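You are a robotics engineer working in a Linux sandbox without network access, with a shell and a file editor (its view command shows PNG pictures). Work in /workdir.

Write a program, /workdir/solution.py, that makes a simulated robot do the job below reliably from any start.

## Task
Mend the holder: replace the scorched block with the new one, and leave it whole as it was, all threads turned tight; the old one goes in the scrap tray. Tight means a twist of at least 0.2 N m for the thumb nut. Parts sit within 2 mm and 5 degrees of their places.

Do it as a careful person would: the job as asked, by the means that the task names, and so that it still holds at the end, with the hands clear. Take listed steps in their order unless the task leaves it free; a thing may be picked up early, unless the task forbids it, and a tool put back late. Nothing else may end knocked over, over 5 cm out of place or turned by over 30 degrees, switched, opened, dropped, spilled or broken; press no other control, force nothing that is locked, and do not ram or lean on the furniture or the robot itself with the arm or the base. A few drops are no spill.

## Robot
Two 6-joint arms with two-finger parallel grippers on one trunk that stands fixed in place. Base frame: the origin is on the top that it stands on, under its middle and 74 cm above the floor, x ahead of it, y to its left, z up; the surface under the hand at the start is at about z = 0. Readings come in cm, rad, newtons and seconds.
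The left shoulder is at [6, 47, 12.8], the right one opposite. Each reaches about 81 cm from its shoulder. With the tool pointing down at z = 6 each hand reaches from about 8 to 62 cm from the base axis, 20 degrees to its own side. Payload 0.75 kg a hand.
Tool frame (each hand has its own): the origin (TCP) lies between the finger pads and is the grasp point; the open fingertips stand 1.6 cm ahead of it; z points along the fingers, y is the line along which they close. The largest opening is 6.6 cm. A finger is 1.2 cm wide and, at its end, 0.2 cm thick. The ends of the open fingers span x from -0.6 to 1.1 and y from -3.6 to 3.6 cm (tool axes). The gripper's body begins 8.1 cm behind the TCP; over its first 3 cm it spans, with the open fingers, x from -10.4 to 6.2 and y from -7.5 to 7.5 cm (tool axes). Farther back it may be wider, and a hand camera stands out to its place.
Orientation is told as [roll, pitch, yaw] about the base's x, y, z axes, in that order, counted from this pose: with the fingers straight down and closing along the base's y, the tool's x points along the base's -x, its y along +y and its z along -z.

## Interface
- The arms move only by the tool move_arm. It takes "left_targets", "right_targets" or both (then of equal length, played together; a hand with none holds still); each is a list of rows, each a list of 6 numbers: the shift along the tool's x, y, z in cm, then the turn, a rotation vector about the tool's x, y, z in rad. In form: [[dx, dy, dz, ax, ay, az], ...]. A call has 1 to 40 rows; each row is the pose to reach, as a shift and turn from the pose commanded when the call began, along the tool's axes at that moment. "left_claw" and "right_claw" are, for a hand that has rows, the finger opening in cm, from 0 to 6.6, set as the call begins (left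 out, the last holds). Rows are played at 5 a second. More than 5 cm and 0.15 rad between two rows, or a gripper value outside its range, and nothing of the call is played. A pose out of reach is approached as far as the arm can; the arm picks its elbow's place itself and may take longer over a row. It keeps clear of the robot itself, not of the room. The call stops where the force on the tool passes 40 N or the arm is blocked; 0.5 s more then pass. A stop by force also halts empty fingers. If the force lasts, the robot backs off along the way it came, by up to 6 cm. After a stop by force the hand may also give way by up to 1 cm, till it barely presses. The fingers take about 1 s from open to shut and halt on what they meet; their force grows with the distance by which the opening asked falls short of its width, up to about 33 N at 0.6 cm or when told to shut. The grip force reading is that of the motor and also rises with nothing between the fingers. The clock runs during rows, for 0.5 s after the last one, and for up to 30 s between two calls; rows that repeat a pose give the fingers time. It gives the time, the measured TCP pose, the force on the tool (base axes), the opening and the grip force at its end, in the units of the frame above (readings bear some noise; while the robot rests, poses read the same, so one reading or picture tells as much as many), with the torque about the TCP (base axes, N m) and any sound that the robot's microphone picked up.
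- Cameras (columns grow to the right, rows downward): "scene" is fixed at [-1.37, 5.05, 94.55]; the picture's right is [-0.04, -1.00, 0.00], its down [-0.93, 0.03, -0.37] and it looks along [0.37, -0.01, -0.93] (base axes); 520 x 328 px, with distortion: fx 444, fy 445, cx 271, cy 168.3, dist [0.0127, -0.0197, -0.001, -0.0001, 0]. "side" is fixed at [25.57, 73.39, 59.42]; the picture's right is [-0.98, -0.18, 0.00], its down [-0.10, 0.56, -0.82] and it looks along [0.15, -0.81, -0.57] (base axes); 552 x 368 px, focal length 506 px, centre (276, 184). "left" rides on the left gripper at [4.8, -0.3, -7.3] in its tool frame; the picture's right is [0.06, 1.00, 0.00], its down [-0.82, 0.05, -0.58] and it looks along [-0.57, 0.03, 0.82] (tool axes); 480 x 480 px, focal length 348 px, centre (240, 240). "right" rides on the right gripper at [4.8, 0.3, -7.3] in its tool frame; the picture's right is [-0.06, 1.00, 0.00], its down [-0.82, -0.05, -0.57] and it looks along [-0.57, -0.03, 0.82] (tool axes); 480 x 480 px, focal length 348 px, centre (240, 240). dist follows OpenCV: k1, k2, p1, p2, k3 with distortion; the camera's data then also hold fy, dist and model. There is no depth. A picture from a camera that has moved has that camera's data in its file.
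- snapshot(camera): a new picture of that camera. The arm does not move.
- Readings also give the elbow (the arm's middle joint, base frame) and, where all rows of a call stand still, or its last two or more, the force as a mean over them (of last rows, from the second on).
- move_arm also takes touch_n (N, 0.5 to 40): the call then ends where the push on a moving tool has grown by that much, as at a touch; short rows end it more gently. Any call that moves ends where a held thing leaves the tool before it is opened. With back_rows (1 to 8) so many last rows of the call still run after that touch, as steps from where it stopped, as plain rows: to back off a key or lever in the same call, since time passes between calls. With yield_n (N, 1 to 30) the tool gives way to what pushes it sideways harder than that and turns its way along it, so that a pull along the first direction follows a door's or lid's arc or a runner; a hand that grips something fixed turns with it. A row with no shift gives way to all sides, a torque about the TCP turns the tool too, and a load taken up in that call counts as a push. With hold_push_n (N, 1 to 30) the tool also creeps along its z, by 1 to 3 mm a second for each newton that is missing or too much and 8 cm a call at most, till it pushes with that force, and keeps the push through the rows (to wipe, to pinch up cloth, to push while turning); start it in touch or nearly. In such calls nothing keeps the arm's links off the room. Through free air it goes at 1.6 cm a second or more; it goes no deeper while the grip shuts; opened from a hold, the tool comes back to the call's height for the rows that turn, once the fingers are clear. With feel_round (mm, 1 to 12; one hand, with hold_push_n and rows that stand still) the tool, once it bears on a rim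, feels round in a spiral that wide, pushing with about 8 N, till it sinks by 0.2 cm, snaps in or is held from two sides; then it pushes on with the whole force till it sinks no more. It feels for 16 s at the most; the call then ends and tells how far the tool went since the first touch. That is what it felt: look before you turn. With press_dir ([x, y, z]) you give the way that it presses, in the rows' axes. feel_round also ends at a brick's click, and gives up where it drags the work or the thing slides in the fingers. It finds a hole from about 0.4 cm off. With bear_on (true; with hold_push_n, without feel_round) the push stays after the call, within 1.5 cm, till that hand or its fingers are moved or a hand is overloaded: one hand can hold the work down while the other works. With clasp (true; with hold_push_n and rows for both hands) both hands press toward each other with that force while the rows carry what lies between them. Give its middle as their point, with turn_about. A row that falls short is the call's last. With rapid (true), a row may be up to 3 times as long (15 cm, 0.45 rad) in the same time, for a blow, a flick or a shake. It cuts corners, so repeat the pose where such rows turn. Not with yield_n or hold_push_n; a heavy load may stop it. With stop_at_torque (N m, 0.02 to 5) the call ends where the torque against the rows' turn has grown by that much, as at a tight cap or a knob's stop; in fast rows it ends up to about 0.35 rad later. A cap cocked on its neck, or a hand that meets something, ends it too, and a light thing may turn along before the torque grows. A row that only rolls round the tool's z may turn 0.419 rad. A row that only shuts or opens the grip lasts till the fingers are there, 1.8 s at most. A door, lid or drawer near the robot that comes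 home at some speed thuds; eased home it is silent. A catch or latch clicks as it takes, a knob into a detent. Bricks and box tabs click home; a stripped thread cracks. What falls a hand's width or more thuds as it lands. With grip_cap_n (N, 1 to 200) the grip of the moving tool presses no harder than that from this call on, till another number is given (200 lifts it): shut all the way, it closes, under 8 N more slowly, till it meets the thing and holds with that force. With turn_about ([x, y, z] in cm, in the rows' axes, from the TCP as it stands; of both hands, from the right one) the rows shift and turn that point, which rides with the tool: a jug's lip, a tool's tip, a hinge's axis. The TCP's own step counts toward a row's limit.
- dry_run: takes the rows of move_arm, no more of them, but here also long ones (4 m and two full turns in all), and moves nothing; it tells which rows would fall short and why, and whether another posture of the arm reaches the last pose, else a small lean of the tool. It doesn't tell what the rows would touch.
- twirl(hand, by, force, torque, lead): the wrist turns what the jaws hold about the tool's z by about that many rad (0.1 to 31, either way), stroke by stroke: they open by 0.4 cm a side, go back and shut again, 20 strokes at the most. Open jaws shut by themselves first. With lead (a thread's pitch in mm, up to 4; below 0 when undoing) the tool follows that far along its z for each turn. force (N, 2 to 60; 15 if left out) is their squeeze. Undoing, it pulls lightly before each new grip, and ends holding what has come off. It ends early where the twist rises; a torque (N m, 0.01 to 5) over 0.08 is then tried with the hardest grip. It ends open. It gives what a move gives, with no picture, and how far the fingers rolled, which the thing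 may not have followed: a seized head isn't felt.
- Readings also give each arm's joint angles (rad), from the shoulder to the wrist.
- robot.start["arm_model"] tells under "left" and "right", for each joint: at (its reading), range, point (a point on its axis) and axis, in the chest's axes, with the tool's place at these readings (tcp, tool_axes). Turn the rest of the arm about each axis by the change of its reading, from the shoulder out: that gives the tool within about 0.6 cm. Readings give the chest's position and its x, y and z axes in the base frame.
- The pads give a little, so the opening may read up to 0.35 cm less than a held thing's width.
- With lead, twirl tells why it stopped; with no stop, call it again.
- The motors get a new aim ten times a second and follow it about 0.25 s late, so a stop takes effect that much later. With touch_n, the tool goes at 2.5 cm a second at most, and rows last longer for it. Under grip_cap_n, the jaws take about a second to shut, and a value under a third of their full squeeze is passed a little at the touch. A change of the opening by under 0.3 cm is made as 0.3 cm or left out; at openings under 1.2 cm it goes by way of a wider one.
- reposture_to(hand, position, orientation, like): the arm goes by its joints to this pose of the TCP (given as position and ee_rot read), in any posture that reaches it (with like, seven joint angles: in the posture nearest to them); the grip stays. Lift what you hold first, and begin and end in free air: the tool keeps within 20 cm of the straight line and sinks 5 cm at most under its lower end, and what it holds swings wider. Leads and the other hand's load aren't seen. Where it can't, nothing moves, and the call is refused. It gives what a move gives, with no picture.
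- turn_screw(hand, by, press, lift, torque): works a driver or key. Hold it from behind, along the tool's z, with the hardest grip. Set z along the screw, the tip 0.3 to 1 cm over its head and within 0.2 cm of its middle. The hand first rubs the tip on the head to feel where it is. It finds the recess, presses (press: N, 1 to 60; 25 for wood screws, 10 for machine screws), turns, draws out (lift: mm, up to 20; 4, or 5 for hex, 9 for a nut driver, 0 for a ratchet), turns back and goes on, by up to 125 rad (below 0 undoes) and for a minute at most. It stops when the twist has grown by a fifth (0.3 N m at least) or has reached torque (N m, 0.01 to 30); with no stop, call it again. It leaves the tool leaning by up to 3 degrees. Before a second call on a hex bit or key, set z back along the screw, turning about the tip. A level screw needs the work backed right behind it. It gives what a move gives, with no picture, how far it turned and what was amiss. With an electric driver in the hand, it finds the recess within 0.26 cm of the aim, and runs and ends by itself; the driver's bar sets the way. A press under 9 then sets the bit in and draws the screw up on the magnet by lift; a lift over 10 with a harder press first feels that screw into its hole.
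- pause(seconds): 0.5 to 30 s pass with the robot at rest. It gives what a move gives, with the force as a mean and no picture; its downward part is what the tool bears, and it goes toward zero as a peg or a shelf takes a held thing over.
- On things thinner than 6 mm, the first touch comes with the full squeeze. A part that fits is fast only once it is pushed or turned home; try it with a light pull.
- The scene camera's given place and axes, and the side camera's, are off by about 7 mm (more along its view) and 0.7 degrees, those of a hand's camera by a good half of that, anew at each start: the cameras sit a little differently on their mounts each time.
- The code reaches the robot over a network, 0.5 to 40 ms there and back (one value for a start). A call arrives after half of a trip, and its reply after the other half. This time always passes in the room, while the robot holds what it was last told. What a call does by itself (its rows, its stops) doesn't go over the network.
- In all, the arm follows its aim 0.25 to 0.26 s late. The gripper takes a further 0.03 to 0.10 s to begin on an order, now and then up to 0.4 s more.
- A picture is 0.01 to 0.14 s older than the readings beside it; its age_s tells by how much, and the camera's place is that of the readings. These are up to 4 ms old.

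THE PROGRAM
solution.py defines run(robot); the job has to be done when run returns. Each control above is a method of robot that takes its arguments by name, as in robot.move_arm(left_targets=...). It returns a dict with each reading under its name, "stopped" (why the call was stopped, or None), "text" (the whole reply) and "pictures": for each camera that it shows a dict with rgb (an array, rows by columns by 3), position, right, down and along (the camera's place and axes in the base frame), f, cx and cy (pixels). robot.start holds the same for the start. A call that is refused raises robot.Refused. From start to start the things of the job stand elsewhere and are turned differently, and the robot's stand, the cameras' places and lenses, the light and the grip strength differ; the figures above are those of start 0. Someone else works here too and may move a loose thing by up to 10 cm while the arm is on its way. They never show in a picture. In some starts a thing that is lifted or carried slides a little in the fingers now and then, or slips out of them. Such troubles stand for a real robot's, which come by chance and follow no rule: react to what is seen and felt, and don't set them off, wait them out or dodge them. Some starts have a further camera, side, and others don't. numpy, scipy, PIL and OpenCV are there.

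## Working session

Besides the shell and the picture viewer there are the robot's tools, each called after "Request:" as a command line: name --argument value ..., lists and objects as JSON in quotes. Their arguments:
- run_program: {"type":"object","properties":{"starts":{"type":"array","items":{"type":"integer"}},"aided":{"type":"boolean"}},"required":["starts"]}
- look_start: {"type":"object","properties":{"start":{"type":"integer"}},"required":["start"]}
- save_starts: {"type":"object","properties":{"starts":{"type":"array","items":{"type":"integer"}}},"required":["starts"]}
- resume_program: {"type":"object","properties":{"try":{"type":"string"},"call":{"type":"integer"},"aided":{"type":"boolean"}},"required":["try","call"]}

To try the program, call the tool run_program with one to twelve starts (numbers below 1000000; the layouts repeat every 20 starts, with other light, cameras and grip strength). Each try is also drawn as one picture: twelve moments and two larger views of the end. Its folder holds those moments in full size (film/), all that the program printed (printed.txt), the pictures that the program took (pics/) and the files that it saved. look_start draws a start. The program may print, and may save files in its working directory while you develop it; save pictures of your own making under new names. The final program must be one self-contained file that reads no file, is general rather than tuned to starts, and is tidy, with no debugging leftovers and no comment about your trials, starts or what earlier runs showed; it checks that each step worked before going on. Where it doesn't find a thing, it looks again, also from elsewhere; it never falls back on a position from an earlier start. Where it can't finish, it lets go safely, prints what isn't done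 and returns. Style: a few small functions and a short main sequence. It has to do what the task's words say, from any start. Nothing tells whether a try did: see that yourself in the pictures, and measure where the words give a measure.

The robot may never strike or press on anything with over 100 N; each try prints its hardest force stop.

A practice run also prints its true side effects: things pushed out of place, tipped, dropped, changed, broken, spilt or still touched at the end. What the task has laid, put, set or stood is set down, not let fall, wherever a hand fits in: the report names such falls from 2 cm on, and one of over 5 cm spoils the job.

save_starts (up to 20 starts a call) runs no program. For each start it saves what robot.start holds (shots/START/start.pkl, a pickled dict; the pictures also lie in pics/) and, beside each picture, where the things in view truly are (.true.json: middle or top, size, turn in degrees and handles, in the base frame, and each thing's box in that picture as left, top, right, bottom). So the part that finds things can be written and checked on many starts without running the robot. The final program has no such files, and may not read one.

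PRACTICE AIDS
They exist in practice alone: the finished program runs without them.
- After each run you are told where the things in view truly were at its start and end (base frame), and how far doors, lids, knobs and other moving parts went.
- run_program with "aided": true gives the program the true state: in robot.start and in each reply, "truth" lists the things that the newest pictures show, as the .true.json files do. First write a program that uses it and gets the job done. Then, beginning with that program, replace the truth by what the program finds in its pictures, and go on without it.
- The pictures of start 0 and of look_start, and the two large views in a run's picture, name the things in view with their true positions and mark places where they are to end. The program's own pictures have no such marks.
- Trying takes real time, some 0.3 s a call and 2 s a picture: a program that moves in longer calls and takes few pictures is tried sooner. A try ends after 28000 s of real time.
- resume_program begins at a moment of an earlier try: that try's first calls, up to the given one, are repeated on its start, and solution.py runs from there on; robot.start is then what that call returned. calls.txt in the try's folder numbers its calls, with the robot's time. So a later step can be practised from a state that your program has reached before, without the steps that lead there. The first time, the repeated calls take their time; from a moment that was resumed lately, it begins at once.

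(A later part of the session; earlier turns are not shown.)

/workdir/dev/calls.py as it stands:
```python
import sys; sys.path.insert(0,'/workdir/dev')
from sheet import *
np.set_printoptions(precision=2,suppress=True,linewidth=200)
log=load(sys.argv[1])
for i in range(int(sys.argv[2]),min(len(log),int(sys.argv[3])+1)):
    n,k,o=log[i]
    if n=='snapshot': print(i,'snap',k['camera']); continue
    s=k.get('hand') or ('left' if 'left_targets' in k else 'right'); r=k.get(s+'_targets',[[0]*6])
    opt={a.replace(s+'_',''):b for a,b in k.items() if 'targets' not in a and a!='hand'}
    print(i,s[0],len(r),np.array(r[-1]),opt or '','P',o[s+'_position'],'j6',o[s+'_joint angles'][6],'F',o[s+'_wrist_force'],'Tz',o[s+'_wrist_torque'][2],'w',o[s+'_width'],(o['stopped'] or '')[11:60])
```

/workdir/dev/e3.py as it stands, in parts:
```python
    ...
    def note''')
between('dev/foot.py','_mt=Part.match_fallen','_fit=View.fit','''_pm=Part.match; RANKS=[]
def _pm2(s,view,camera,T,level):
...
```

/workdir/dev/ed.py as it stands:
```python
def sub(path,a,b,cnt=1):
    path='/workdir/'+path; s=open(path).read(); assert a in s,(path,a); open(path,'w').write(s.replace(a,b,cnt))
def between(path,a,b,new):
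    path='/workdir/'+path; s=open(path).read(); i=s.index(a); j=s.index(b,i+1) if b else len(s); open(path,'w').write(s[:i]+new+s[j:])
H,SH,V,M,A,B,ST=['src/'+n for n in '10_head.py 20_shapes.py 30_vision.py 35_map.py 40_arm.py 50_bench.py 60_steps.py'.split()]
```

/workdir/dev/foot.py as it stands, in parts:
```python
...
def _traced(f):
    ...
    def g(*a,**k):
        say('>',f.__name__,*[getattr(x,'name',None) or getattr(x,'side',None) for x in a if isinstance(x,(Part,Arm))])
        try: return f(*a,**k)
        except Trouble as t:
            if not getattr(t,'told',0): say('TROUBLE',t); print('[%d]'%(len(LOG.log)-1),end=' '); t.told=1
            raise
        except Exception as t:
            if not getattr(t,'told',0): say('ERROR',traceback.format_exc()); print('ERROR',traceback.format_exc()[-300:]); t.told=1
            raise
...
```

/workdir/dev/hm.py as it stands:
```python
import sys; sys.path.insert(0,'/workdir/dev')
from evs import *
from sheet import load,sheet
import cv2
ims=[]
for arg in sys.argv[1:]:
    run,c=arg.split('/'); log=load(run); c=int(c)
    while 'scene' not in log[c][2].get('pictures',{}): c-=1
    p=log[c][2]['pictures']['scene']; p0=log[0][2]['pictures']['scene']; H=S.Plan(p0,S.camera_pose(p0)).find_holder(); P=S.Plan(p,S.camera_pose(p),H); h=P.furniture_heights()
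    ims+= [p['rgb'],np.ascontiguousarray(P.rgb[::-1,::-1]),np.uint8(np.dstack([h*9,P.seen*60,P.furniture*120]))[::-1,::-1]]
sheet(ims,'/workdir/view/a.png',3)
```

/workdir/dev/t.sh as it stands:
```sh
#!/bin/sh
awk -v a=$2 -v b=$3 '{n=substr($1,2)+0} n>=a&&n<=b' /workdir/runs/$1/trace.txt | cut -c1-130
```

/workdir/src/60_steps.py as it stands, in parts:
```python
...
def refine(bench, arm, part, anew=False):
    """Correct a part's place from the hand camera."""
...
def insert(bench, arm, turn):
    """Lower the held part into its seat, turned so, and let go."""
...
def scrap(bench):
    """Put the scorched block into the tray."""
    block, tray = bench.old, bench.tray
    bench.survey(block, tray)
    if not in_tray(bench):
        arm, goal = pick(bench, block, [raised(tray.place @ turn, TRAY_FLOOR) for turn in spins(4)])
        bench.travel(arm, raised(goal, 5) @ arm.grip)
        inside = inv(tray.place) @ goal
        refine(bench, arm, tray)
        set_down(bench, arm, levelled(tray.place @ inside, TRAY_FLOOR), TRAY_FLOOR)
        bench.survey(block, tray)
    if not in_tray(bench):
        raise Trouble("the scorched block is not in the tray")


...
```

View /workdir/view/a.png

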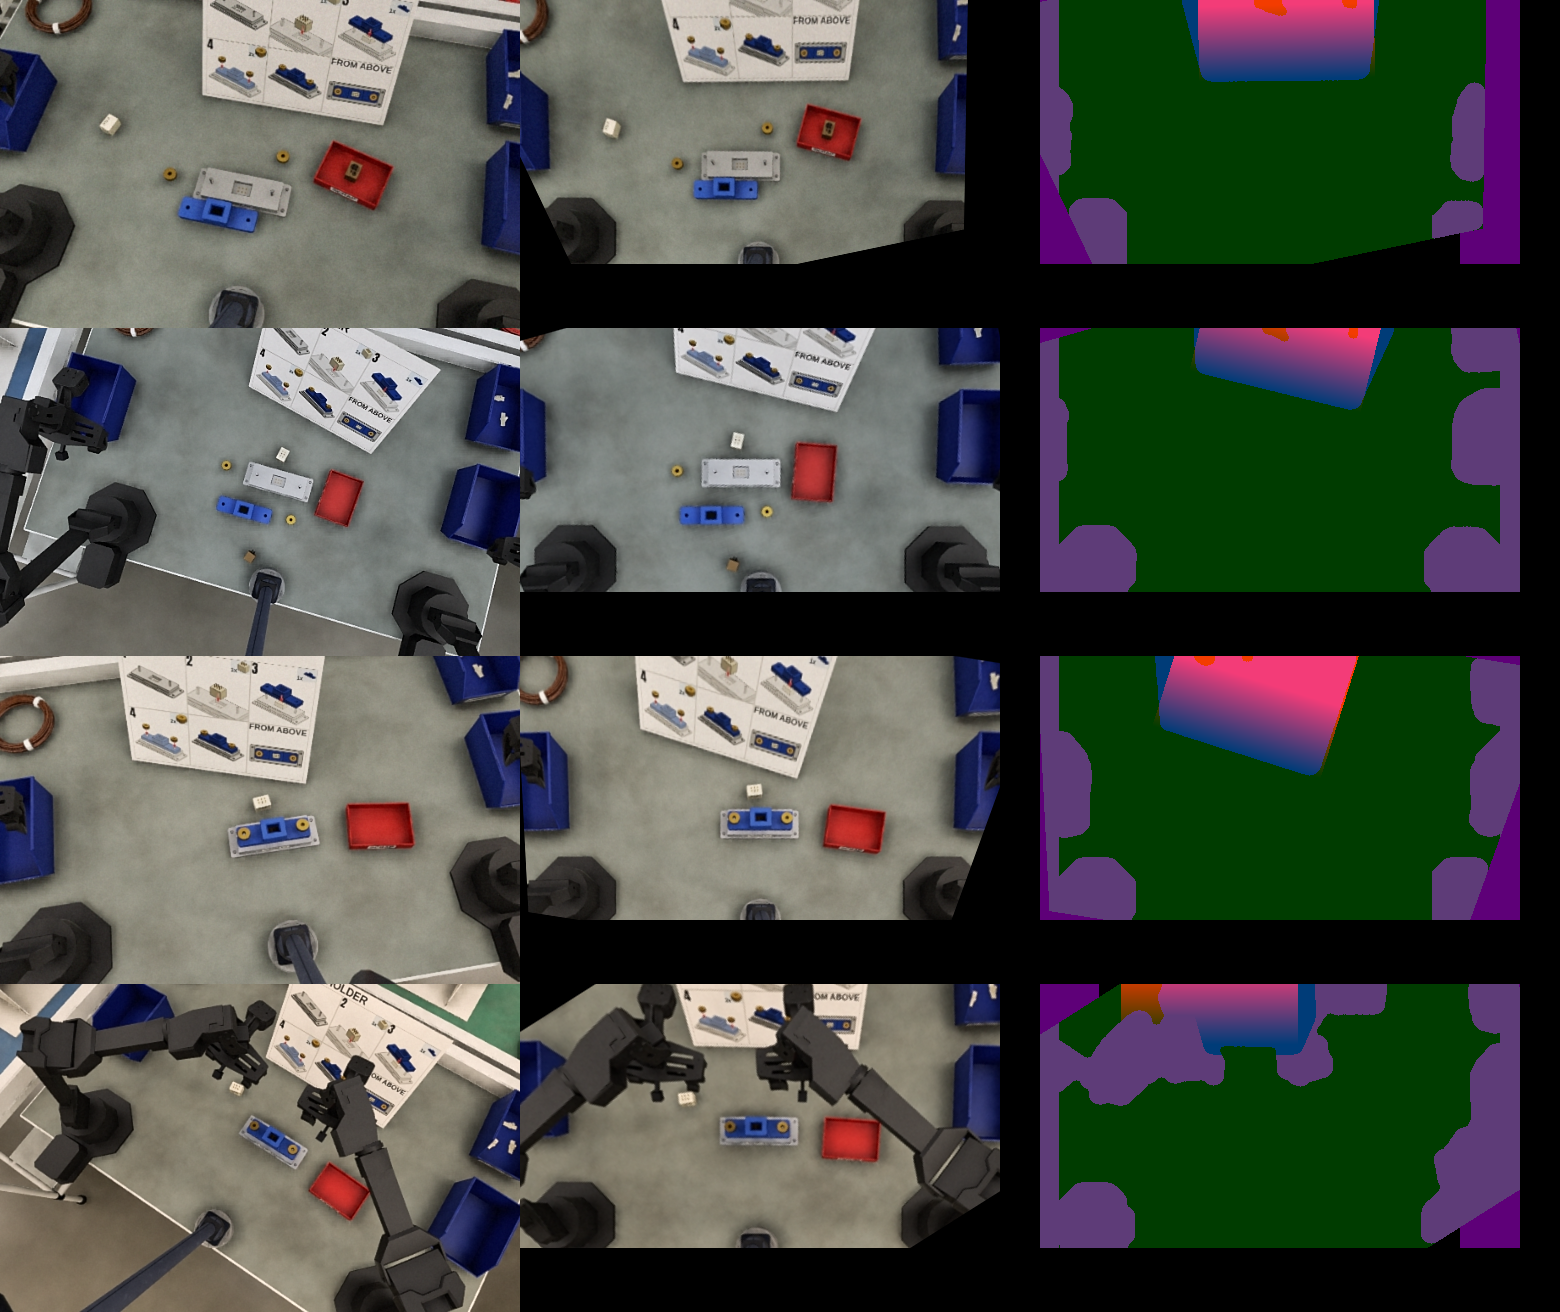

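Request:
run_program --starts '[4,5,6,8,9,11,13,14]' --aided true

```text
start 4: the program ran to its end; ended at 1020 s after 637 calls; force stops 0; side effects: none; picture: runs/028_start4/film.png
truly, at the start (base frame, cm): block middle [40.7, 40.9, 1.7], turned 11.0 degrees; connector nest middle [29.5, 15.0, 4.2], turned -90.0 degrees; thumb nut middle [29.5, 21.4, 4.6], turned -90.0 degrees; thumb nut middle [29.5, 8.6, 4.6], turned -90.0 degrees; scorched block middle [29.5, 15.0, 3.1], turned -90.0 degrees; scrap tray top [34.7, -7.8, 0.4], turned -96.0 degrees; scrap tray middle [34.7, -7.8, 1.4], turned -96.0 degrees; test holder leaflet middle [59.8, 19.1, 13.3], turned -107.0 degrees
truly, at the end (base frame, cm): block middle [40.7, 40.9, 1.7], turned 11.0 degrees; connector nest middle [40.4, 19.1, 1.8], turned -89.0 degrees; thumb nut middle [28.3, 26.1, 1.2], turned -145.0 degrees; thumb nut middle [19.5, 8.4, 0.8], turned -171.0 degrees; scorched block middle [23.4, -6.7, 1.7], turned -95.0 degrees; scrap tray top [34.6, -8.0, 0.4], turned -96.0 degrees; parts bin middle [37.0, -42.0, 5.0], turned -92.0 degrees; parts bin middle [37.0, 71.0, 5.0], turned -88.0 degrees
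                    ~~~^^^^^^^^^^^^^^^^^^^^^^^^^^^^^^
ValueError: max() iterable argument is empty

Trouble: max() iterable argument is empty
ERROR sum())
                                                                ~~~~~~~^^^^^^^^^^^^^^^^^
  File "solution.py", line 919, in sight
    best, match, place = max(fits, key=lambda fit: fit[0])
                         ~~~^^^^^^^^^^^^^^^^^^^^^^^^^^^^^^
ValueError: max() iterable argument is empty

Trouble: max() iterable argument is empty
ERROR sum())
                                                                ~~~~~~~^^^^^^^^^^^^^^^^^
  File "solution.py", line 919, in sight
    best, match, place = max(fits, key=lambda fit: fit[0])
                         ~~~^^^^^^^^^^^^^^^^^^^^^^^^^^^^^^
ValueError: max() iterable argument is empty

Trouble: max() iterable argument is empty
ERROR sum())
                                                                ~~~~~~~^^^^^^^^^^^^^^^^^
  File "solution.py", line 919, in sight
    best, match, place = max(fits, key=lambda fit: fit[0])
                         ~~~^^^^^^^^^^^^^^^^^^^^^^^^^^^^^^
ValueError: max() iterable argument is empty

Trouble: max() iterable argument is empty
ERROR sum())
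                                                                ~~~~~~~^^^^^^^^^^^^^^^^^
  File "solution.py", line 919, in sight
    best, match, place = max(fits, key=lambda fit: fit[0])
                         ~~~^^^^^^^^^^^^^^^^^^^^^^^^^^^^^^
ValueError: max() iterable argument is empty

Trouble: max() iterable argument is empty
[476] While setting down: dropped scorched block
[493] Trouble: the hand met something on its way
ERROR sum())
                                                                ~~~~~~~^^^^^^^^^^^^^^^^^
  File "solution.py", line 919, in sight
    best, match, place = max(fits, key=lambda fit: fit[0])
                         ~~~^^^^^^^^^^^^^^^^^^^^^^^^^^^^^^
ValueError: max() iterable argument is empty

Trouble: max() iterable argument is empty
[594] While setting down: dropped scorched block
ERROR sum())
                                                                ~~~~~~~^^^^^^^^^^^^^^^^^
  File "solution.py", line 919, in sight
    best, match, place = max(fits, key=lambda fit: fit[0])
                         ~~~^^^^^^^^^^^^^^^^^^^^^^^^^^^^^^
ValueError: max() iterable argument is empty

Trouble: max() iterable argument is empty
Not done: scrap the scorched block; fit the new block; fit the nest; screw the thumb nuts on tight; check the result

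start 5: the program ran to its end; ended at 893 s after 571 calls; force stops 0; side effects: none; picture: runs/028_start5/film.png
truly, at the start (base frame, cm): block middle [36.8, 6.9, 1.7], turned 121.0 degrees; connector nest middle [24.5, 5.0, 4.2], turned -90.0 degrees; thumb nut middle [24.5, 11.4, 4.6], turned -90.0 degrees; thumb nut middle [24.5, -1.4, 4.6], turned -90.0 degrees; scorched block middle [24.5, 5.0, 3.1], turned -90.0 degrees; scrap tray top [33.8, -12.2, 0.4], turned -82.0 degrees; scrap tray middle [33.8, -12.2, 1.4], turned -82.0 degrees; test holder leaflet middle [58.0, 6.8, 13.3], turned -77.0 degrees; parts bin middle [32.0, -52.0, 5.0], turned -92.0 degrees
truly, at the end (base frame, cm): block middle [43.1, 6.6, 1.7], turned 59.0 degrees; connector nest middle [33.6, 7.2, 1.8], turned -92.0 degrees; thumb nut middle [15.2, 11.3, 0.8], turned -170.0 degrees; thumb nut middle [13.5, -1.7, 0.8], turned -156.0 degrees; scorched block middle [44.9, -11.7, 1.7], turned -82.0 degrees; scrap tray top [33.8, -12.2, 0.4], turned -82.0 degrees; parts bin middle [32.0, -52.0, 5.0], turned -92.0 degrees; parts bin middle [32.0, 61.0, 5.0], turned -88.0 degrees; harness clip middle [58.9, -49.6, 1.2], turned -20.0 degrees; scrap tray middle [33.8, -12.2, 1.4], turned -82.0 degrees; parts bin middle [61.0, -52.0, 5.0], turned -88.0 degrees; harness clip middle [61.1, -54.8, 1.2], turned 10.0 degrees
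                 ~~~~~~~^^^^^^^^^^^^^^^^^
  File "solution.py", line 919, in sight
    best, match, place = max(fits, key=lambda fit: fit[0])
                         ~~~^^^^^^^^^^^^^^^^^^^^^^^^^^^^^^
ValueError: max() iterable argument is empty

Trouble: max() iterable argument is empty
ERROR sum())
                                                                ~~~~~~~^^^^^^^^^^^^^^^^^
  File "solution.py", line 919, in sight
    best, match, place = max(fits, key=lambda fit: fit[0])
                         ~~~^^^^^^^^^^^^^^^^^^^^^^^^^^^^^^
ValueError: max() iterable argument is empty

Trouble: max() iterable argument is empty
ERROR sum())
                                                                ~~~~~~~^^^^^^^^^^^^^^^^^
  File "solution.py", line 919, in sight
    best, match, place = max(fits, key=lambda fit: fit[0])
                         ~~~^^^^^^^^^^^^^^^^^^^^^^^^^^^^^^
ValueError: max() iterable argument is empty

Trouble: max() iterable argument is empty
ERROR sum())
                                                                ~~~~~~~^^^^^^^^^^^^^^^^^
  File "solution.py", line 919, in sight
    best, match, place = max(fits, key=lambda fit: fit[0])
                         ~~~^^^^^^^^^^^^^^^^^^^^^^^^^^^^^^
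ValueError: max() iterable argument is empty

Trouble: max() iterable argument is empty
ERROR sum())
                                                                ~~~~~~~^^^^^^^^^^^^^^^^^
  File "solution.py", line 919, in sight
    best, match, place = max(fits, key=lambda fit: fit[0])
                         ~~~^^^^^^^^^^^^^^^^^^^^^^^^^^^^^^
ValueError: max() iterable argument is empty

Trouble: max() iterable argument is empty
ERROR sum())
                                                                ~~~~~~~^^^^^^^^^^^^^^^^^
  File "solution.py", line 919, in sight
    best, match, place = max(fits, key=lambda fit: fit[0])
                         ~~~^^^^^^^^^^^^^^^^^^^^^^^^^^^^^^
ValueError: max() iterable argument is empty

Trouble: max() iterable argument is empty
ERROR sum())
                                                                ~~~~~~~^^^^^^^^^^^^^^^^^
  File "solution.py", line 919, in sight
    best, match, place = max(fits, key=lambda fit: fit[0])
                         ~~~^^^^^^^^^^^^^^^^^^^^^^^^^^^^^^
ValueError: max() iterable argument is empty

Trouble: max() iterable argument is empty
Not done: scrap the scorched block; fit the new block; fit the nest; screw the thumb nuts on tight; check the result

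start 6: the program ran to its end; ended at 1280 s after 810 calls; force stops 0; side effects: none; picture: runs/028_start6/film.png
truly, at the start (base frame, cm): block middle [26.2, 17.0, 1.7], turned 169.0 degrees; connector nest middle [29.5, 5.0, 4.2], turned -90.0 degrees; thumb nut middle [29.5, 11.4, 4.6], turned -90.0 degrees; thumb nut middle [29.5, -1.4, 4.6], turned -90.0 degrees; scorched block middle [29.5, 5.0, 3.1], turned -90.0 degrees; scrap tray top [42.1, 6.0, 0.4], turned -106.0 degrees; scrap tray middle [42.1, 6.0, 1.4], turned -106.0 degrees; test holder leaflet middle [62.0, 0.1, 13.3], turned -93.0 degrees
truly, at the end (base frame, cm): block middle [29.5, 5.0, 3.1], turned 90.0 degrees; connector nest middle [29.5, 4.9, 4.2], turned -90.0 degrees; thumb nut middle [29.5, 11.4, 4.6], turned 163.0 degrees; thumb nut middle [29.5, -1.4, 4.6], turned -124.0 degrees; scorched block middle [41.0, 4.7, 2.1], turned -106.0 degrees; scrap tray top [42.1, 6.0, 0.4], turned -106.0 degrees; parts bin middle [37.0, -52.0, 5.0], turned -92.0 degrees; parts bin middle [37.0, 61.0, 5.0], turned -88.0 degrees
[218] Trouble: dropped nest
ERROR sum())
                                                                ~~~~~~~^^^^^^^^^^^^^^^^^
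  File "solution.py", line 919, in sight
    best, match, place = max(fits, key=lambda fit: fit[0])
                         ~~~^^^^^^^^^^^^^^^^^^^^^^^^^^^^^^
ValueError: max() iterable argument is empty

Trouble: max() iterable argument is empty
ERROR sum())
                                                                ~~~~~~~^^^^^^^^^^^^^^^^^
  File "solution.py", line 919, in sight
    best, match, place = max(fits, key=lambda fit: fit[0])
                         ~~~^^^^^^^^^^^^^^^^^^^^^^^^^^^^^^
ValueError: max() iterable argument is empty

Trouble: max() iterable argument is empty
[344] Trouble: dropped scorched block
[377] Trouble: dropped new block
[401] Trouble: dropped new block
[525] Trouble: dropped thumb nut
[555] Trouble: dropped thumb nut
[681] Trouble: the thumb nut slipped out of the fingers
[705] Trouble: the thumb nut slipped out of the fingers
The holder is mended.

start 8: the program ran to its end; ended at 868 s after 565 calls; force stops 0; side effects: none; picture: runs/028_start8/film.png
truly, at the start (base frame, cm): block middle [41.9, 16.9, 1.7], turned 93.0 degrees; connector nest middle [29.5, 10.0, 4.2], turned -90.0 degrees; thumb nut middle [29.5, 16.4, 4.6], turned -90.0 degrees; thumb nut middle [29.5, 3.6, 4.6], turned -90.0 degrees; scorched block middle [29.5, 10.0, 3.1], turned -90.0 degrees; scrap tray top [36.6, -11.1, 0.4], turned -85.0 degrees; scrap tray middle [36.6, -11.1, 1.4], turned -85.0 degrees; test holder leaflet middle [56.8, 17.0, 13.3], turned -88.0 degrees
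truly, at the end (base frame, cm): block middle [41.9, 16.9, 1.7], turned 93.0 degrees; connector nest middle [18.5, 15.1, 1.8], turned -90.0 degrees; thumb nut middle [29.6, 26.3, 0.8], turned -173.0 degrees; thumb nut middle [20.2, 1.4, 0.8], turned 156.0 degrees; scorched block middle [25.2, -10.2, 1.7], turned 94.0 degrees; scrap tray top [36.6, -11.1, 0.4], turned -85.0 degrees; parts bin middle [37.0, -47.0, 5.0], turned -92.0 degrees; parts bin middle [37.0, 66.0, 5.0], turned -88.0 degrees; scrap tray middle [36.6, -11.1, 1.4], turned -85.0 degrees
                 ~~~~~~~^^^^^^^^^^^^^^^^^
  File "solution.py", line 919, in sight
    best, match, place = max(fits, key=lambda fit: fit[0])
                         ~~~^^^^^^^^^^^^^^^^^^^^^^^^^^^^^^
ValueError: max() iterable argument is empty

Trouble: max() iterable argument is empty
ERROR sum())
                                                                ~~~~~~~^^^^^^^^^^^^^^^^^
  File "solution.py", line 919, in sight
    best, match, place = max(fits, key=lambda fit: fit[0])
                         ~~~^^^^^^^^^^^^^^^^^^^^^^^^^^^^^^
ValueError: max() iterable argument is empty

Trouble: max() iterable argument is empty
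ERROR sum())
                                                                ~~~~~~~^^^^^^^^^^^^^^^^^
  File "solution.py", line 919, in sight
    best, match, place = max(fits, key=lambda fit: fit[0])
                         ~~~^^^^^^^^^^^^^^^^^^^^^^^^^^^^^^
ValueError: max() iterable argument is empty

Trouble: max() iterable argument is empty
ERROR sum())
                                                                ~~~~~~~^^^^^^^^^^^^^^^^^
  File "solution.py", line 919, in sight
    best, match, place = max(fits, key=lambda fit: fit[0])
                         ~~~^^^^^^^^^^^^^^^^^^^^^^^^^^^^^^
ValueError: max() iterable argument is empty

Trouble: max() iterable argument is empty
ERROR sum())
                                                                ~~~~~~~^^^^^^^^^^^^^^^^^
  File "solution.py", line 919, in sight
    best, match, place = max(fits, key=lambda fit: fit[0])
                         ~~~^^^^^^^^^^^^^^^^^^^^^^^^^^^^^^
ValueError: max() iterable argument is empty

Trouble: max() iterable argument is empty
ERROR sum())
                                                                ~~~~~~~^^^^^^^^^^^^^^^^^
  File "solution.py", line 919, in sight
    best, match, place = max(fits, key=lambda fit: fit[0])
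                         ~~~^^^^^^^^^^^^^^^^^^^^^^^^^^^^^^
ValueError: max() iterable argument is empty

Trouble: max() iterable argument is empty
ERROR sum())
                                                                ~~~~~~~^^^^^^^^^^^^^^^^^
  File "solution.py", line 919, in sight
    best, match, place = max(fits, key=lambda fit: fit[0])
                         ~~~^^^^^^^^^^^^^^^^^^^^^^^^^^^^^^
ValueError: max() iterable argument is empty

Trouble: max() iterable argument is empty
Not done: scrap the scorched block; fit the new block; fit the nest; screw the thumb nuts on tight; check the result

start 9: the program ran to its end; ended at 984 s after 610 calls; force stops 0; side effects: none; picture: runs/028_start9/film.png
truly, at the start (base frame, cm): block middle [24.0, 18.3, 1.7], turned 81.0 degrees; connector nest middle [29.5, 10.0, 4.2], turned -90.0 degrees; thumb nut middle [29.5, 16.4, 4.6], turned -90.0 degrees; thumb nut middle [29.5, 3.6, 4.6], turned -90.0 degrees; scorched block middle [29.5, 10.0, 3.1], turned -90.0 degrees; scrap tray top [24.4, -16.3, 0.4], turned -123.0 degrees; scrap tray middle [24.4, -16.3, 1.4], turned -123.0 degrees; test holder leaflet middle [59.3, 15.1, 13.3], turned -78.0 degrees; parts bin middle [37.0, -47.0, 5.0], turned -92.0 degrees
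truly, at the end (base frame, cm): block middle [23.2, 17.5, 1.7], turned 82.0 degrees; connector nest middle [41.0, 10.1, 1.8], turned -89.0 degrees; thumb nut middle [24.6, 20.4, 1.2], turned 13.0 degrees; thumb nut middle [20.0, 3.5, 0.8], turned -173.0 degrees; scorched block middle [35.3, -21.7, 1.7], turned 147.0 degrees; scrap tray top [24.4, -16.3, 0.4], turned -123.0 degrees; parts bin middle [37.0, -47.0, 5.0], turned -92.0 degrees; parts bin middle [37.0, 66.0, 5.0], turned -88.0 degrees; scrap tray middle [24.4, -16.3, 1.4], turned -123.0 degrees
, place = max(fits, key=lambda fit: fit[0])
                         ~~~^^^^^^^^^^^^^^^^^^^^^^^^^^^^^^
ValueError: max() iterable argument is empty

Trouble: max() iterable argument is empty
[404] While setting down: dropped scorched block
ERROR sum())
                                                                ~~~~~~~^^^^^^^^^^^^^^^^^
  File "solution.py", line 919, in sight
    best, match, place = max(fits, key=lambda fit: fit[0])
                         ~~~^^^^^^^^^^^^^^^^^^^^^^^^^^^^^^
ValueError: max() iterable argument is empty

Trouble: max() iterable argument is empty
[434] While setting down: dropped scorched block
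ERROR sum())
                                                                ~~~~~~~^^^^^^^^^^^^^^^^^
  File "solution.py", line 919, in sight
    best, match, place = max(fits, key=lambda fit: fit[0])
                         ~~~^^^^^^^^^^^^^^^^^^^^^^^^^^^^^^
ValueError: max() iterable argument is empty

Trouble: max() iterable argument is empty
ERROR sum())
                                                                ~~~~~~~^^^^^^^^^^^^^^^^^
  File "solution.py", line 919, in sight
    best, match, place = max(fits, key=lambda fit: fit[0])
                         ~~~^^^^^^^^^^^^^^^^^^^^^^^^^^^^^^
ValueError: max() iterable argument is empty

Trouble: max() iterable argument is empty
ERROR sum())
                                                                ~~~~~~~^^^^^^^^^^^^^^^^^
  File "solution.py", line 919, in sight
    best, match, place = max(fits, key=lambda fit: fit[0])
                         ~~~^^^^^^^^^^^^^^^^^^^^^^^^^^^^^^
ValueError: max() iterable argument is empty

Trouble: max() iterable argument is empty
ERROR sum())
                                                                ~~~~~~~^^^^^^^^^^^^^^^^^
  File "solution.py", line 919, in sight
    best, match, place = max(fits, key=lambda fit: fit[0])
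                         ~~~^^^^^^^^^^^^^^^^^^^^^^^^^^^^^^
ValueError: max() iterable argument is empty

Trouble: max() iterable argument is empty
ERROR sum())
                                                                ~~~~~~~^^^^^^^^^^^^^^^^^
  File "solution.py", line 919, in sight
    best, match, place = max(fits, key=lambda fit: fit[0])
                         ~~~^^^^^^^^^^^^^^^^^^^^^^^^^^^^^^
ValueError: max() iterable argument is empty

Trouble: max() iterable argument is empty
Not done: scrap the scorched block; fit the new block; fit the nest; screw the thumb nuts on tight; check the result

start 11: the program ran to its end; ended at 1029 s after 658 calls; force stops 0; side effects: none; picture: runs/028_start11/film.png
truly, at the start (base frame, cm): block middle [48.5, 21.0, 1.7], turned 173.0 degrees; connector nest middle [29.5, 0.0, 4.2], turned -90.0 degrees; thumb nut middle [29.5, 6.4, 4.6], turned -90.0 degrees; thumb nut middle [29.5, -6.4, 4.6], turned -90.0 degrees; scorched block middle [29.5, 0.0, 3.1], turned -90.0 degrees; scrap tray top [23.6, -22.8, 0.4], turned -125.0 degrees; test holder leaflet middle [55.5, -9.0, 13.3], turned -84.0 degrees; scrap tray middle [23.6, -22.8, 1.4], turned -125.0 degrees
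truly, at the end (base frame, cm): block middle [48.5, 21.0, 1.7], turned 173.0 degrees; connector nest middle [19.3, -0.6, 1.8], turned -91.0 degrees; thumb nut middle [30.6, 19.0, 0.8], turned -174.0 degrees; thumb nut middle [43.7, 0.8, 1.3], turned -124.0 degrees; scorched block middle [32.3, -30.6, 1.7], turned 145.0 degrees; scrap tray top [23.6, -22.8, 0.4], turned -125.0 degrees; parts bin middle [37.0, 56.0, 5.0], turned -88.0 degrees; parts bin middle [37.0, -57.0, 5.0], turned -92.0 degrees; scrap tray middle [23.6, -22.8, 1.4], turned -125.0 degrees; harness clip middle [63.9, -54.6, 1.2], turned -20.0 degrees
                 ~~~~~~~^^^^^^^^^^^^^^^^^
  File "solution.py", line 919, in sight
    best, match, place = max(fits, key=lambda fit: fit[0])
                         ~~~^^^^^^^^^^^^^^^^^^^^^^^^^^^^^^
ValueError: max() iterable argument is empty

Trouble: max() iterable argument is empty
ERROR sum())
                                                                ~~~~~~~^^^^^^^^^^^^^^^^^
  File "solution.py", line 919, in sight
    best, match, place = max(fits, key=lambda fit: fit[0])
                         ~~~^^^^^^^^^^^^^^^^^^^^^^^^^^^^^^
ValueError: max() iterable argument is empty

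Trouble: max() iterable argument is empty
ERROR sum())
                                                                ~~~~~~~^^^^^^^^^^^^^^^^^
  File "solution.py", line 919, in sight
    best, match, place = max(fits, key=lambda fit: fit[0])
                         ~~~^^^^^^^^^^^^^^^^^^^^^^^^^^^^^^
ValueError: max() iterable argument is empty

Trouble: max() iterable argument is empty
ERROR sum())
                                                                ~~~~~~~^^^^^^^^^^^^^^^^^
  File "solution.py", line 919, in sight
    best, match, place = max(fits, key=lambda fit: fit[0])
                         ~~~^^^^^^^^^^^^^^^^^^^^^^^^^^^^^^
ValueError: max() iterable argument is empty

Trouble: max() iterable argument is empty
ERROR sum())
                                                                ~~~~~~~^^^^^^^^^^^^^^^^^
  File "solution.py", line 919, in sight
    best, match, place = max(fits, key=lambda fit: fit[0])
                         ~~~^^^^^^^^^^^^^^^^^^^^^^^^^^^^^^
ValueError: max() iterable argument is empty

Trouble: max() iterable argument is empty
ERROR sum())
                                                                ~~~~~~~^^^^^^^^^^^^^^^^^
  File "solution.py", line 919, in sight
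    best, match, place = max(fits, key=lambda fit: fit[0])
                         ~~~^^^^^^^^^^^^^^^^^^^^^^^^^^^^^^
ValueError: max() iterable argument is empty

Trouble: max() iterable argument is empty
ERROR sum())
                                                                ~~~~~~~^^^^^^^^^^^^^^^^^
  File "solution.py", line 919, in sight
    best, match, place = max(fits, key=lambda fit: fit[0])
                         ~~~^^^^^^^^^^^^^^^^^^^^^^^^^^^^^^
ValueError: max() iterable argument is empty

Trouble: max() iterable argument is empty
Not done: scrap the scorched block; fit the new block; fit the nest; screw the thumb nuts on tight; check the result

start 13: the program ran to its end; ended at 1174 s after 742 calls; force stops 0; side effects: none; picture: runs/028_start13/film.png
truly, at the start (base frame, cm): block middle [16.9, 22.2, 1.7], turned -148.0 degrees; connector nest middle [24.5, 15.0, 4.2], turned -90.0 degrees; thumb nut middle [24.5, 21.4, 4.6], turned -90.0 degrees; thumb nut middle [24.5, 8.6, 4.6], turned -90.0 degrees; scorched block middle [24.5, 15.0, 3.1], turned -90.0 degrees; scrap tray top [28.8, -3.2, 0.4], turned -82.0 degrees; parts bin middle [32.0, -42.0, 5.0], turned -92.0 degrees; harness clip middle [58.9, -39.6, 1.2], turned -20.0 degrees; parts bin middle [61.0, -42.0, 5.0], turned -88.0 degrees; harness clip middle [61.1, -44.8, 1.2], turned 10.0 degrees; harness clip middle [67.0, -41.8, 1.2], turned -82.0 degrees; test holder leaflet middle [51.5, 20.8, 13.3], turned -78.0 degrees; parts bin middle [32.0, 71.0, 5.0], turned -88.0 degrees
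truly, at the end (base frame, cm): block middle [24.5, 15.0, 3.1], turned -90.0 degrees; connector nest middle [24.5, 14.9, 4.2], turned -90.0 degrees; thumb nut middle [24.5, 21.4, 4.6], turned 5.0 degrees; thumb nut middle [24.5, 8.6, 4.6], turned -151.0 degrees; scorched block middle [28.6, -3.6, 2.1], turned -82.0 degrees; scrap tray top [28.8, -3.2, 0.4], turned -82.0 degrees; parts bin middle [32.0, -42.0, 5.0], turned -92.0 degrees; parts bin middle [32.0, 71.0, 5.0], turned -88.0 degrees; harness clip middle [58.9, -39.6, 1.2], turned -20.0 degrees; test holder leaflet middle [51.5, 20.8, 13.3], turned -78.0 degrees; harness clip middle [61.1, -44.8, 1.2], turned 10.0 degrees; parts bin middle [61.0, -42.0, 5.0], turned -88.0 degrees
[226] Trouble: dropped scorched block
[246] Trouble: dropped scorched block
ERROR sum())
                                                                ~~~~~~~^^^^^^^^^^^^^^^^^
  File "solution.py", line 919, in sight
    best, match, place = max(fits, key=lambda fit: fit[0])
                         ~~~^^^^^^^^^^^^^^^^^^^^^^^^^^^^^^
ValueError: max() iterable argument is empty

Trouble: max() iterable argument is empty
While setting down: there is no free place for the scorched block
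While setting down: there is no free place for the scorched block
While setting down: there is no free place for the scorched block
[298] Trouble: dropped new block
[327] Trouble: dropped new block
[394] Trouble: dropped nest
[416] Trouble: dropped nest
[492] Trouble: dropped thumb nut
[527] Trouble: dropped thumb nut
The holder is mended.

start 14: the program ran to its end; ended at 1432 s after 921 calls; force stops 0; side effects: none; picture: runs/028_start14/film.png
truly, at the start (base frame, cm): block middle [21.3, 13.3, 1.7], turned -80.0 degrees; connector nest middle [29.5, 10.0, 4.2], turned -90.0 degrees; thumb nut middle [29.5, 16.4, 4.6], turned -90.0 degrees; thumb nut middle [29.5, 3.6, 4.6], turned -90.0 degrees; scorched block middle [29.5, 10.0, 3.1], turned -90.0 degrees; scrap tray top [38.4, -10.7, 0.4], turned -105.0 degrees; scrap tray middle [38.4, -10.7, 1.4], turned -105.0 degrees; test holder leaflet middle [61.2, 21.4, 13.3], turned -92.0 degrees
truly, at the end (base frame, cm): block middle [29.5, 10.0, 3.1], turned -90.0 degrees; connector nest middle [29.5, 10.0, 4.2], turned -90.0 degrees; thumb nut middle [29.5, 16.4, 4.6], turned 80.0 degrees; thumb nut middle [29.5, 3.6, 4.6], turned -142.0 degrees; scorched block middle [37.6, -10.6, 2.1], turned -117.0 degrees; scrap tray top [38.5, -10.7, 0.4], turned -105.0 degrees; parts bin middle [37.0, -47.0, 5.0], turned -92.0 degrees; parts bin middle [37.0, 66.0, 5.0], turned -88.0 degrees
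[116] Trouble: dropped thumb nut
[175] Trouble: dropped thumb nut
[241] Trouble: dropped scorched block
ERROR sum())
                                                                ~~~~~~~^^^^^^^^^^^^^^^^^
  File "solution.py", line 919, in sight
    best, match, place = max(fits, key=lambda fit: fit[0])
                         ~~~^^^^^^^^^^^^^^^^^^^^^^^^^^^^^^
ValueError: max() iterable argument is empty

Trouble: max() iterable argument is empty
ERROR sum())
                                                                ~~~~~~~^^^^^^^^^^^^^^^^^
  File "solution.py", line 919, in sight
    best, match, place = max(fits, key=lambda fit: fit[0])
                         ~~~^^^^^^^^^^^^^^^^^^^^^^^^^^^^^^
ValueError: max() iterable argument is empty

Trouble: max() iterable argument is empty
ERROR sum())
                                                                ~~~~~~~^^^^^^^^^^^^^^^^^
  File "solution.py", line 919, in sight
    best, match, place = max(fits, key=lambda fit: fit[0])
                         ~~~^^^^^^^^^^^^^^^^^^^^^^^^^^^^^^
ValueError: max() iterable argument is empty

Trouble: max() iterable argument is empty
ERROR sum())
                                                                ~~~~~~~^^^^^^^^^^^^^^^^^
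  File "solution.py", line 919, in sight
    best, match, place = max(fits, key=lambda fit: fit[0])
                         ~~~^^^^^^^^^^^^^^^^^^^^^^^^^^^^^^
ValueError: max() iterable argument is empty

Trouble: max() iterable argument is empty
ERROR sum())
                                                                ~~~~~~~^^^^^^^^^^^^^^^^^
  File "solution.py", line 919, in sight
    best, match, place = max(fits, key=lambda fit: fit[0])
                         ~~~^^^^^^^^^^^^^^^^^^^^^^^^^^^^^^
ValueError: max() iterable argument is empty

Trouble: max() iterable argument is empty
ERROR sum())
                                                                ~~~~~~~^^^^^^^^^^^^^^^^^
  File "solution.py", line 919, in sight
    best, match, place = max(fits, key=lambda fit: fit[0])
                         ~~~^^^^^^^^^^^^^^^^^^^^^^^^^^^^^^
ValueError: max() iterable argument is empty

Trouble: max() iterable argument is empty
[496] Trouble: dropped scorched block
[515] Trouble: dropped new block
[544] Trouble: dropped new block
[606] Trouble: dropped nest
[633] Trouble: dropped nest
[697] Trouble: dropped thumb nut
[812] Trouble: dropped thumb nut
The holder is mended.
```

```bash
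cd /workdir && python3 - <<'E'
import sys; sys.path.insert(0,'dev')
from ed import *
sub(ST,"refine(bench, arm, tray)","refine(bench, arm, tray, anew=True)")
sub('dev/foot.py',"print('ERROR',traceback.format_exc()[-300:])","print('ERROR',end=' ')")
E
grep -v "^ \|^$\|^Value" runs/028_start13/trace.txt > tmp/t; awk '{n=substr($1,2)+0} n>=246&&n<=285' tmp/t | cut -c1-140; python3 dev/calls.py 28:13 266 275 | cut -c1-150; grep -h TROUBLE runs/028_*/trace.txt | grep -v dropped | cut -c1-80
```

```text
[246] DROP scorched block [ 0.63 -3.39  2.69]
[246] TROUBLE dropped scorched block
[246] > let_go
[249] > scrap
[249] > survey scorched block scrap tray
[251] > pick scorched block
[251] > scout scorched block
[253]  sight scorched block 1.37 0.97 tilt 0 | 1.12 0.69 tilt 90 | [25.88  9.29  3.45] cpu 18
[253]   true [([25.2, 11.5, 4.1], 0)]
[253] > stand_up scorched block
[253] > straddle scorched block
[256]  sight scorched block 1.44 0.97 tilt 0 | 1.19 0.98 tilt 179 | [25.94  9.45  3.57] cpu 2
[256]   true [([25.2, 11.5, 4.1], 0)]
[258]  sight scorched block 1.39 0.99 tilt 0 | [25.96  9.76  3.33] cpu 1
[258]   true [([25.2, 11.5, 4.1], 0)]
[264] held 0.8 [-0.06 -0.04  2.74] [0.9 0. ]
[268] held 0.9 [-0.04 -0.03  2.69] [ 0.8 -0.2]
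[268] ERROR Traceback (most recent call last):
[268] > let_go
[269] STOP row 12 (left hand): touch
[272] > scrap
[272] > survey scorched block scrap tray
[278] > fit new block
[278] > survey new block
[279] > pick new block
[279] > scout new block
[282]  sight new block 1.53 0.96 tilt 0 | 1.13 0.99 tilt 179 | [17.55 20.15  1.21] cpu 5
[282] > stand_up new block
[282] > straddle new block
[284]  sight new block 1.56 0.98 tilt 0 | [17.63 20.35  1.3 ] cpu 0
266 l 14 [15.42 -1.4  -3.31  0.01  0.02  0.01]  P [29.51, -2.26, 11.04] j6 2.827 F [-2.1, 5.5, -1.3] Tz 0.0 w 2.48 
267 l 2 [ 0.14  0.17  2.28 -0.    0.01  0.  ]  P [29.44, -2.64, 8.99] j6 2.831 F [0.3, -0.3, 0.7] Tz -0.03 w 2.48 
268 snap left
269 l 19 [ 0.11 -0.2  10.05 -0.01 -0.02 -0.  ] {'touch_n': 4} P [29.34, -2.61, 3.2] j6 2.831 F [-1.1, 1.3, -1.5] Tz 0.0 w 2.48 row 12 (left hand): the
270 l 2 [ 0.05 -0.02 -0.   -0.   -0.01  0.  ]  P [29.27, -2.57, 3.5] j6 2.833 F [-3.0, 5.3, 0.0] Tz 0.01 w 2.48 
271 l 1 [0. 0. 0. 0. 0. 0.] {'grip_cap_n': 34, 'claw': 3.8270714482516643} P [29.26, -2.54, 3.5] j6 2.833 F [0.7, 0.2, 0.4] Tz 0.01 w 3.78 
272 l 5 [-0.04  0.04 -4.   -0.   -0.   -0.  ]  P [29.26, -2.62, 6.5] j6 2.833 F [-1.1, 2.0, -1.9] Tz 0.04 w 3.78 
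273 l 1 [-0.12  0.09 -0.96  0.    0.   -0.  ]  P [29.24, -2.52, 7.14] j6 2.833 F [-0.5, 0.2, -1.0] Tz 0.0 w 3.78 
274 l 1 [-0.03 -0.   -0.15  0.   -0.   -0.  ]  P [29.24, -2.53, 7.18] j6 2.833 F [-0.4, -0.5, -1.4] Tz 0.03 w 3.78 
275 l 1 [-0.01 -0.01  0.32  0.   -0.    0.  ]  P [29.29, -2.59, 7.18] j6 2.833 F [1.2, -3.3, -1.9] Tz 0.04 w 3.78 
[118] TROUBLE the thumb nut is not where it was
[132] TROUBLE the thumb nut is not where it was
[146] TROUBLE the thumb nut is not where it was
[161] TROUBLE the thumb nut is not where it was
[176] TROUBLE the thumb nut is not where it was
[493] TROUBLE the hand met something on its way
[681] TROUBLE the thumb nut slipped out of the fingers
[705] TROUBLE the thumb nut slipped out of the fingers
[255] TROUBLE the hand met something on its way
[186] TROUBLE there is no room to take the toppled thumb nut
[192] TROUBLE the thumb nut is not where it was
[200] TROUBLE there is no room to take the toppled thumb nut
```

```bash
cd /workdir && grep -l "not where\|met some" runs/028_*/trace.txt; grep -l "no room" runs/028_*/trace.txt; python3 dev/hm.py 28:13/252; for s in 4 9 11; do echo == $s; grep -v "^ \|^$\|^Value" runs/028_start$s/trace.txt | awk '{n=substr($1,2)+0} n>=100&&n<=205' | grep "DROP\|sight\|true\|TROUBLE" | cut -c1-130 | head -22; done
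```

```text
runs/028_start11/trace.txt
runs/028_start4/trace.txt
runs/028_start8/trace.txt
runs/028_start9/trace.txt
runs/028_start9/trace.txt
== 4
[178] DROP thumb nut [-0.44  6.98  6.44]
[178] TROUBLE dropped thumb nut
[196] DROP nest [-0.01  0.02  3.48]
[196] TROUBLE dropped nest
[204]  sight nest 1.40 0.93 tilt 0 | 0.90 0.87 tilt 166 | [30.23 14.85  4.91] cpu 32
[204]   true [([29.5, 15.0, 4.2], 0), ([29.5, 15.0, 3.1], 0)]
== 9
[176] DROP thumb nut [-0.31  7.06  6.17]
[176] TROUBLE dropped thumb nut
[186]  sight thumb nut 0.77 0.71 tilt 47 | 0.57 0.55 tilt 22 | [24.73 20.5   1.28] cpu 16
[186]   true [([23.2, 17.5, 1.7], 0), ([24.6, 20.4, 1.2], 46)]
[186] TROUBLE there is no room to take the toppled thumb nut
[192]  sight thumb nut 0.49 0.00 tilt 88 | 0.35 0.00 tilt 19 | [25.81 18.59  5.17] cpu 12
[192]   true []
[192] TROUBLE the thumb nut is not where it was
[200]  sight thumb nut 0.99 0.91 tilt 43 | 0.86 0.46 tilt 0 | [24.74 20.48  1.24] cpu 16
[200]   true [([23.2, 17.5, 1.7], 0), ([24.6, 20.4, 1.2], 46)]
[200] TROUBLE there is no room to take the toppled thumb nut
== 11
[109] DROP thumb nut [ 0.61 -6.    6.57]
[109] TROUBLE dropped thumb nut
[118]  sight thumb nut 0.58 0.00 tilt 81 | 0.30 0.00 tilt 0 | [25.   -7.29  5.13] cpu 11
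[118]   true []
[118] TROUBLE the thumb nut is not where it was
[132]  sight thumb nut 1.01 0.85 tilt 0 | 0.90 0.84 tilt 19 | [28.19  4.99  4.8 ] cpu 22
[132]   true [([29.5, 0.0, 4.2], 0), ([29.5, 0.0, 3.1], 0)]
[132] TROUBLE the thumb nut is not where it was
[146]  sight thumb nut 0.96 0.93 tilt 25 | 0.94 0.82 tilt 0 | [28.39  4.99  4.83] cpu 24
[146]   true [([29.5, 0.0, 4.2], 0), ([29.5, 0.0, 3.1], 0)]
[146] TROUBLE the thumb nut is not where it was
[161]  sight thumb nut 0.87 0.76 tilt 0 | 0.72 0.65 tilt 34 | [28.19  5.11  4.71] cpu 25
[161]   true [([29.5, 0.0, 4.2], 0), ([29.5, 0.0, 3.1], 0)]
[161] TROUBLE the thumb nut is not where it was
[176]  sight thumb nut 1.00 0.96 tilt 15 | 0.77 0.42 tilt 179 | [28.29  4.95  4.8 ] cpu 24
[176]   true [([29.5, 0.0, 4.2], 0), ([29.5, 0.0, 3.1], 0)]
[176] TROUBLE the thumb nut is not where it was
```

```bash
cd /workdir && python3 dev/calls.py 28:8 248 255 | cut -c1-170; sh dev/t.sh 028_start8 244 255 | grep -v "^ \|^$"; python3 dev/calls.py 28:4 489 493 | cut -c1-170; sh dev/t.sh 028_start4 476 493 | grep -v "^ \|^$"; python3 dev/hm.py 28:11/115 28:9/184
```

```text
248 r 5 [ 0.    0.    0.    0.    0.   -1.77]  P [14.96, 1.33, 8.51] j6 0.01 F [-1.2, -1.9, 0.5] Tz -0.02 w 6.6 
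249 r 17 [ 43.74 -17.65 -17.53   0.07   0.03   1.45]  P [24.06, -45.41, 23.27] j6 0.143 F [-1.4, 0.7, -1.9] Tz -0.03 w 6.6 
250 l 5 [0.  0.  0.  0.  0.  1.9]  P [25.41, 48.43, 23.88] j6 -1.984 F [-0.2, -0.1, -0.7] Tz 0.0 w 4.68 
251 l 19 [-51.47   5.74  18.7   -0.01   0.45   0.01] {'claw': 6.6} P [15.53, -2.51, 6.35] j6 -0.461 F [-0.5, 5.7, -0.1] Tz 0.04 w 6.57 
252 snap left
253 l 19 [54.52 -5.68  5.45  0.44 -0.29 -1.86]  P [25.86, 48.23, 23.87] j6 -0.079 F [-1.7, 0.4, -1.7] Tz 0.03 w 6.57 
254 r 5 [0.   0.   0.   0.   0.   1.87]  P [24.09, -45.51, 23.46] j6 1.991 F [-0.4, 0.7, -0.2] Tz -0.01 w 6.6 
255 r 16 [ 34.47 -24.99  16.69  -0.05   0.68   0.01] {'claw': 6.6} P [18.54, -22.7, 14.22] j6 3.053 F [0.0, 0.0, 1.3] Tz 0.02 w 6.6 
[244]  sight scorched block 1.25 0.83 tilt 0 | 1.25 0.75 tilt 92 | [15.18 -1.63  1.07] cpu 5
[244] > stand_up scorched block
[244] > straddle scorched block
[247]  sight scorched block 1.53 0.86 tilt 92 | 1.36 0.92 tilt 0 | [15.19 -1.87  1.34] cpu 1
[247]   true [([15.3, -0.7, 1.3], 90)]
[247] > straddle scorched block
[247] > straddle scorched block
[252]  sight scorched block 1.57 0.95 tilt 92 | 1.41 1.00 tilt 0 | [15.2  -1.8   1.13] cpu 1
[252]   true [([15.3, -0.7, 1.3], 90)]
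[255] TROUBLE the hand met something on its way
[255] > let_go
[255] > scrap
[255] > survey scorched block scrap tray
489 snap right
490 r 3 [-0.63 -0.12  0.78  0.01  0.01  0.  ] {'touch_n': 12} P [30.45, -8.66, 3.85] j6 0.826 F [-3.0, -3.6, 2.1] Tz -0.07 w 4.79 
491 r 2 [ 0.07 -0.26 -0.05  0.   -0.    0.  ] {'touch_n': 12} P [30.44, -8.72, 3.85] j6 0.824 F [-1.4, -0.2, 0.2] Tz -0.06 w 4.78 
492 r 4 [ 0.32  0.3   1.77 -0.   -0.01 -0.01] {'touch_n': 12} P [29.98, -8.71, 3.8] j6 0.813 F [-2.5, -1.3, -0.3] Tz -0.05 w 4.78 row 4 (right hand): the force on the too
493 r 2 [ 0.41  0.12 -0.09 -0.02 -0.01 -0.01]  P [30.04, -8.66, 3.69] j6 0.813 F [2.5, 1.9, 1.4] Tz 0.02 w 4.79 
[476] DROP scorched block [ -1.49 -22.91   4.53]
[476] TROUBLE dropped scorched block
[479] > scrap
[479] > survey scorched block scrap tray
[482] > pick scorched block
[482] > scout scorched block
[484]  sight scorched block 1.47 0.81 tilt 90 | 1.36 0.93 tilt 0 | [28.55 -8.05  1.74] cpu 14
[484]   true [([27.9, -7.9, 1.7], 0)]
[484] > stand_up scorched block
[484] > straddle scorched block
[487]  sight scorched block 1.62 0.93 tilt 89 | 1.38 1.00 tilt 0 | [28.63 -7.84  1.4 ] cpu 2
[487]   true [([27.9, -7.9, 1.7], 0)]
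[489]  sight scorched block 0.99 0.65 tilt 90 | 0.87 0.52 tilt 0 | [28.62 -7.94  1.42] cpu 1
[489]   true [([27.9, -7.9, 1.7], 0)]
[492] STOP row 4 (right hand): touch
[493] TROUBLE the hand met something on its way
[493] > let_go
```

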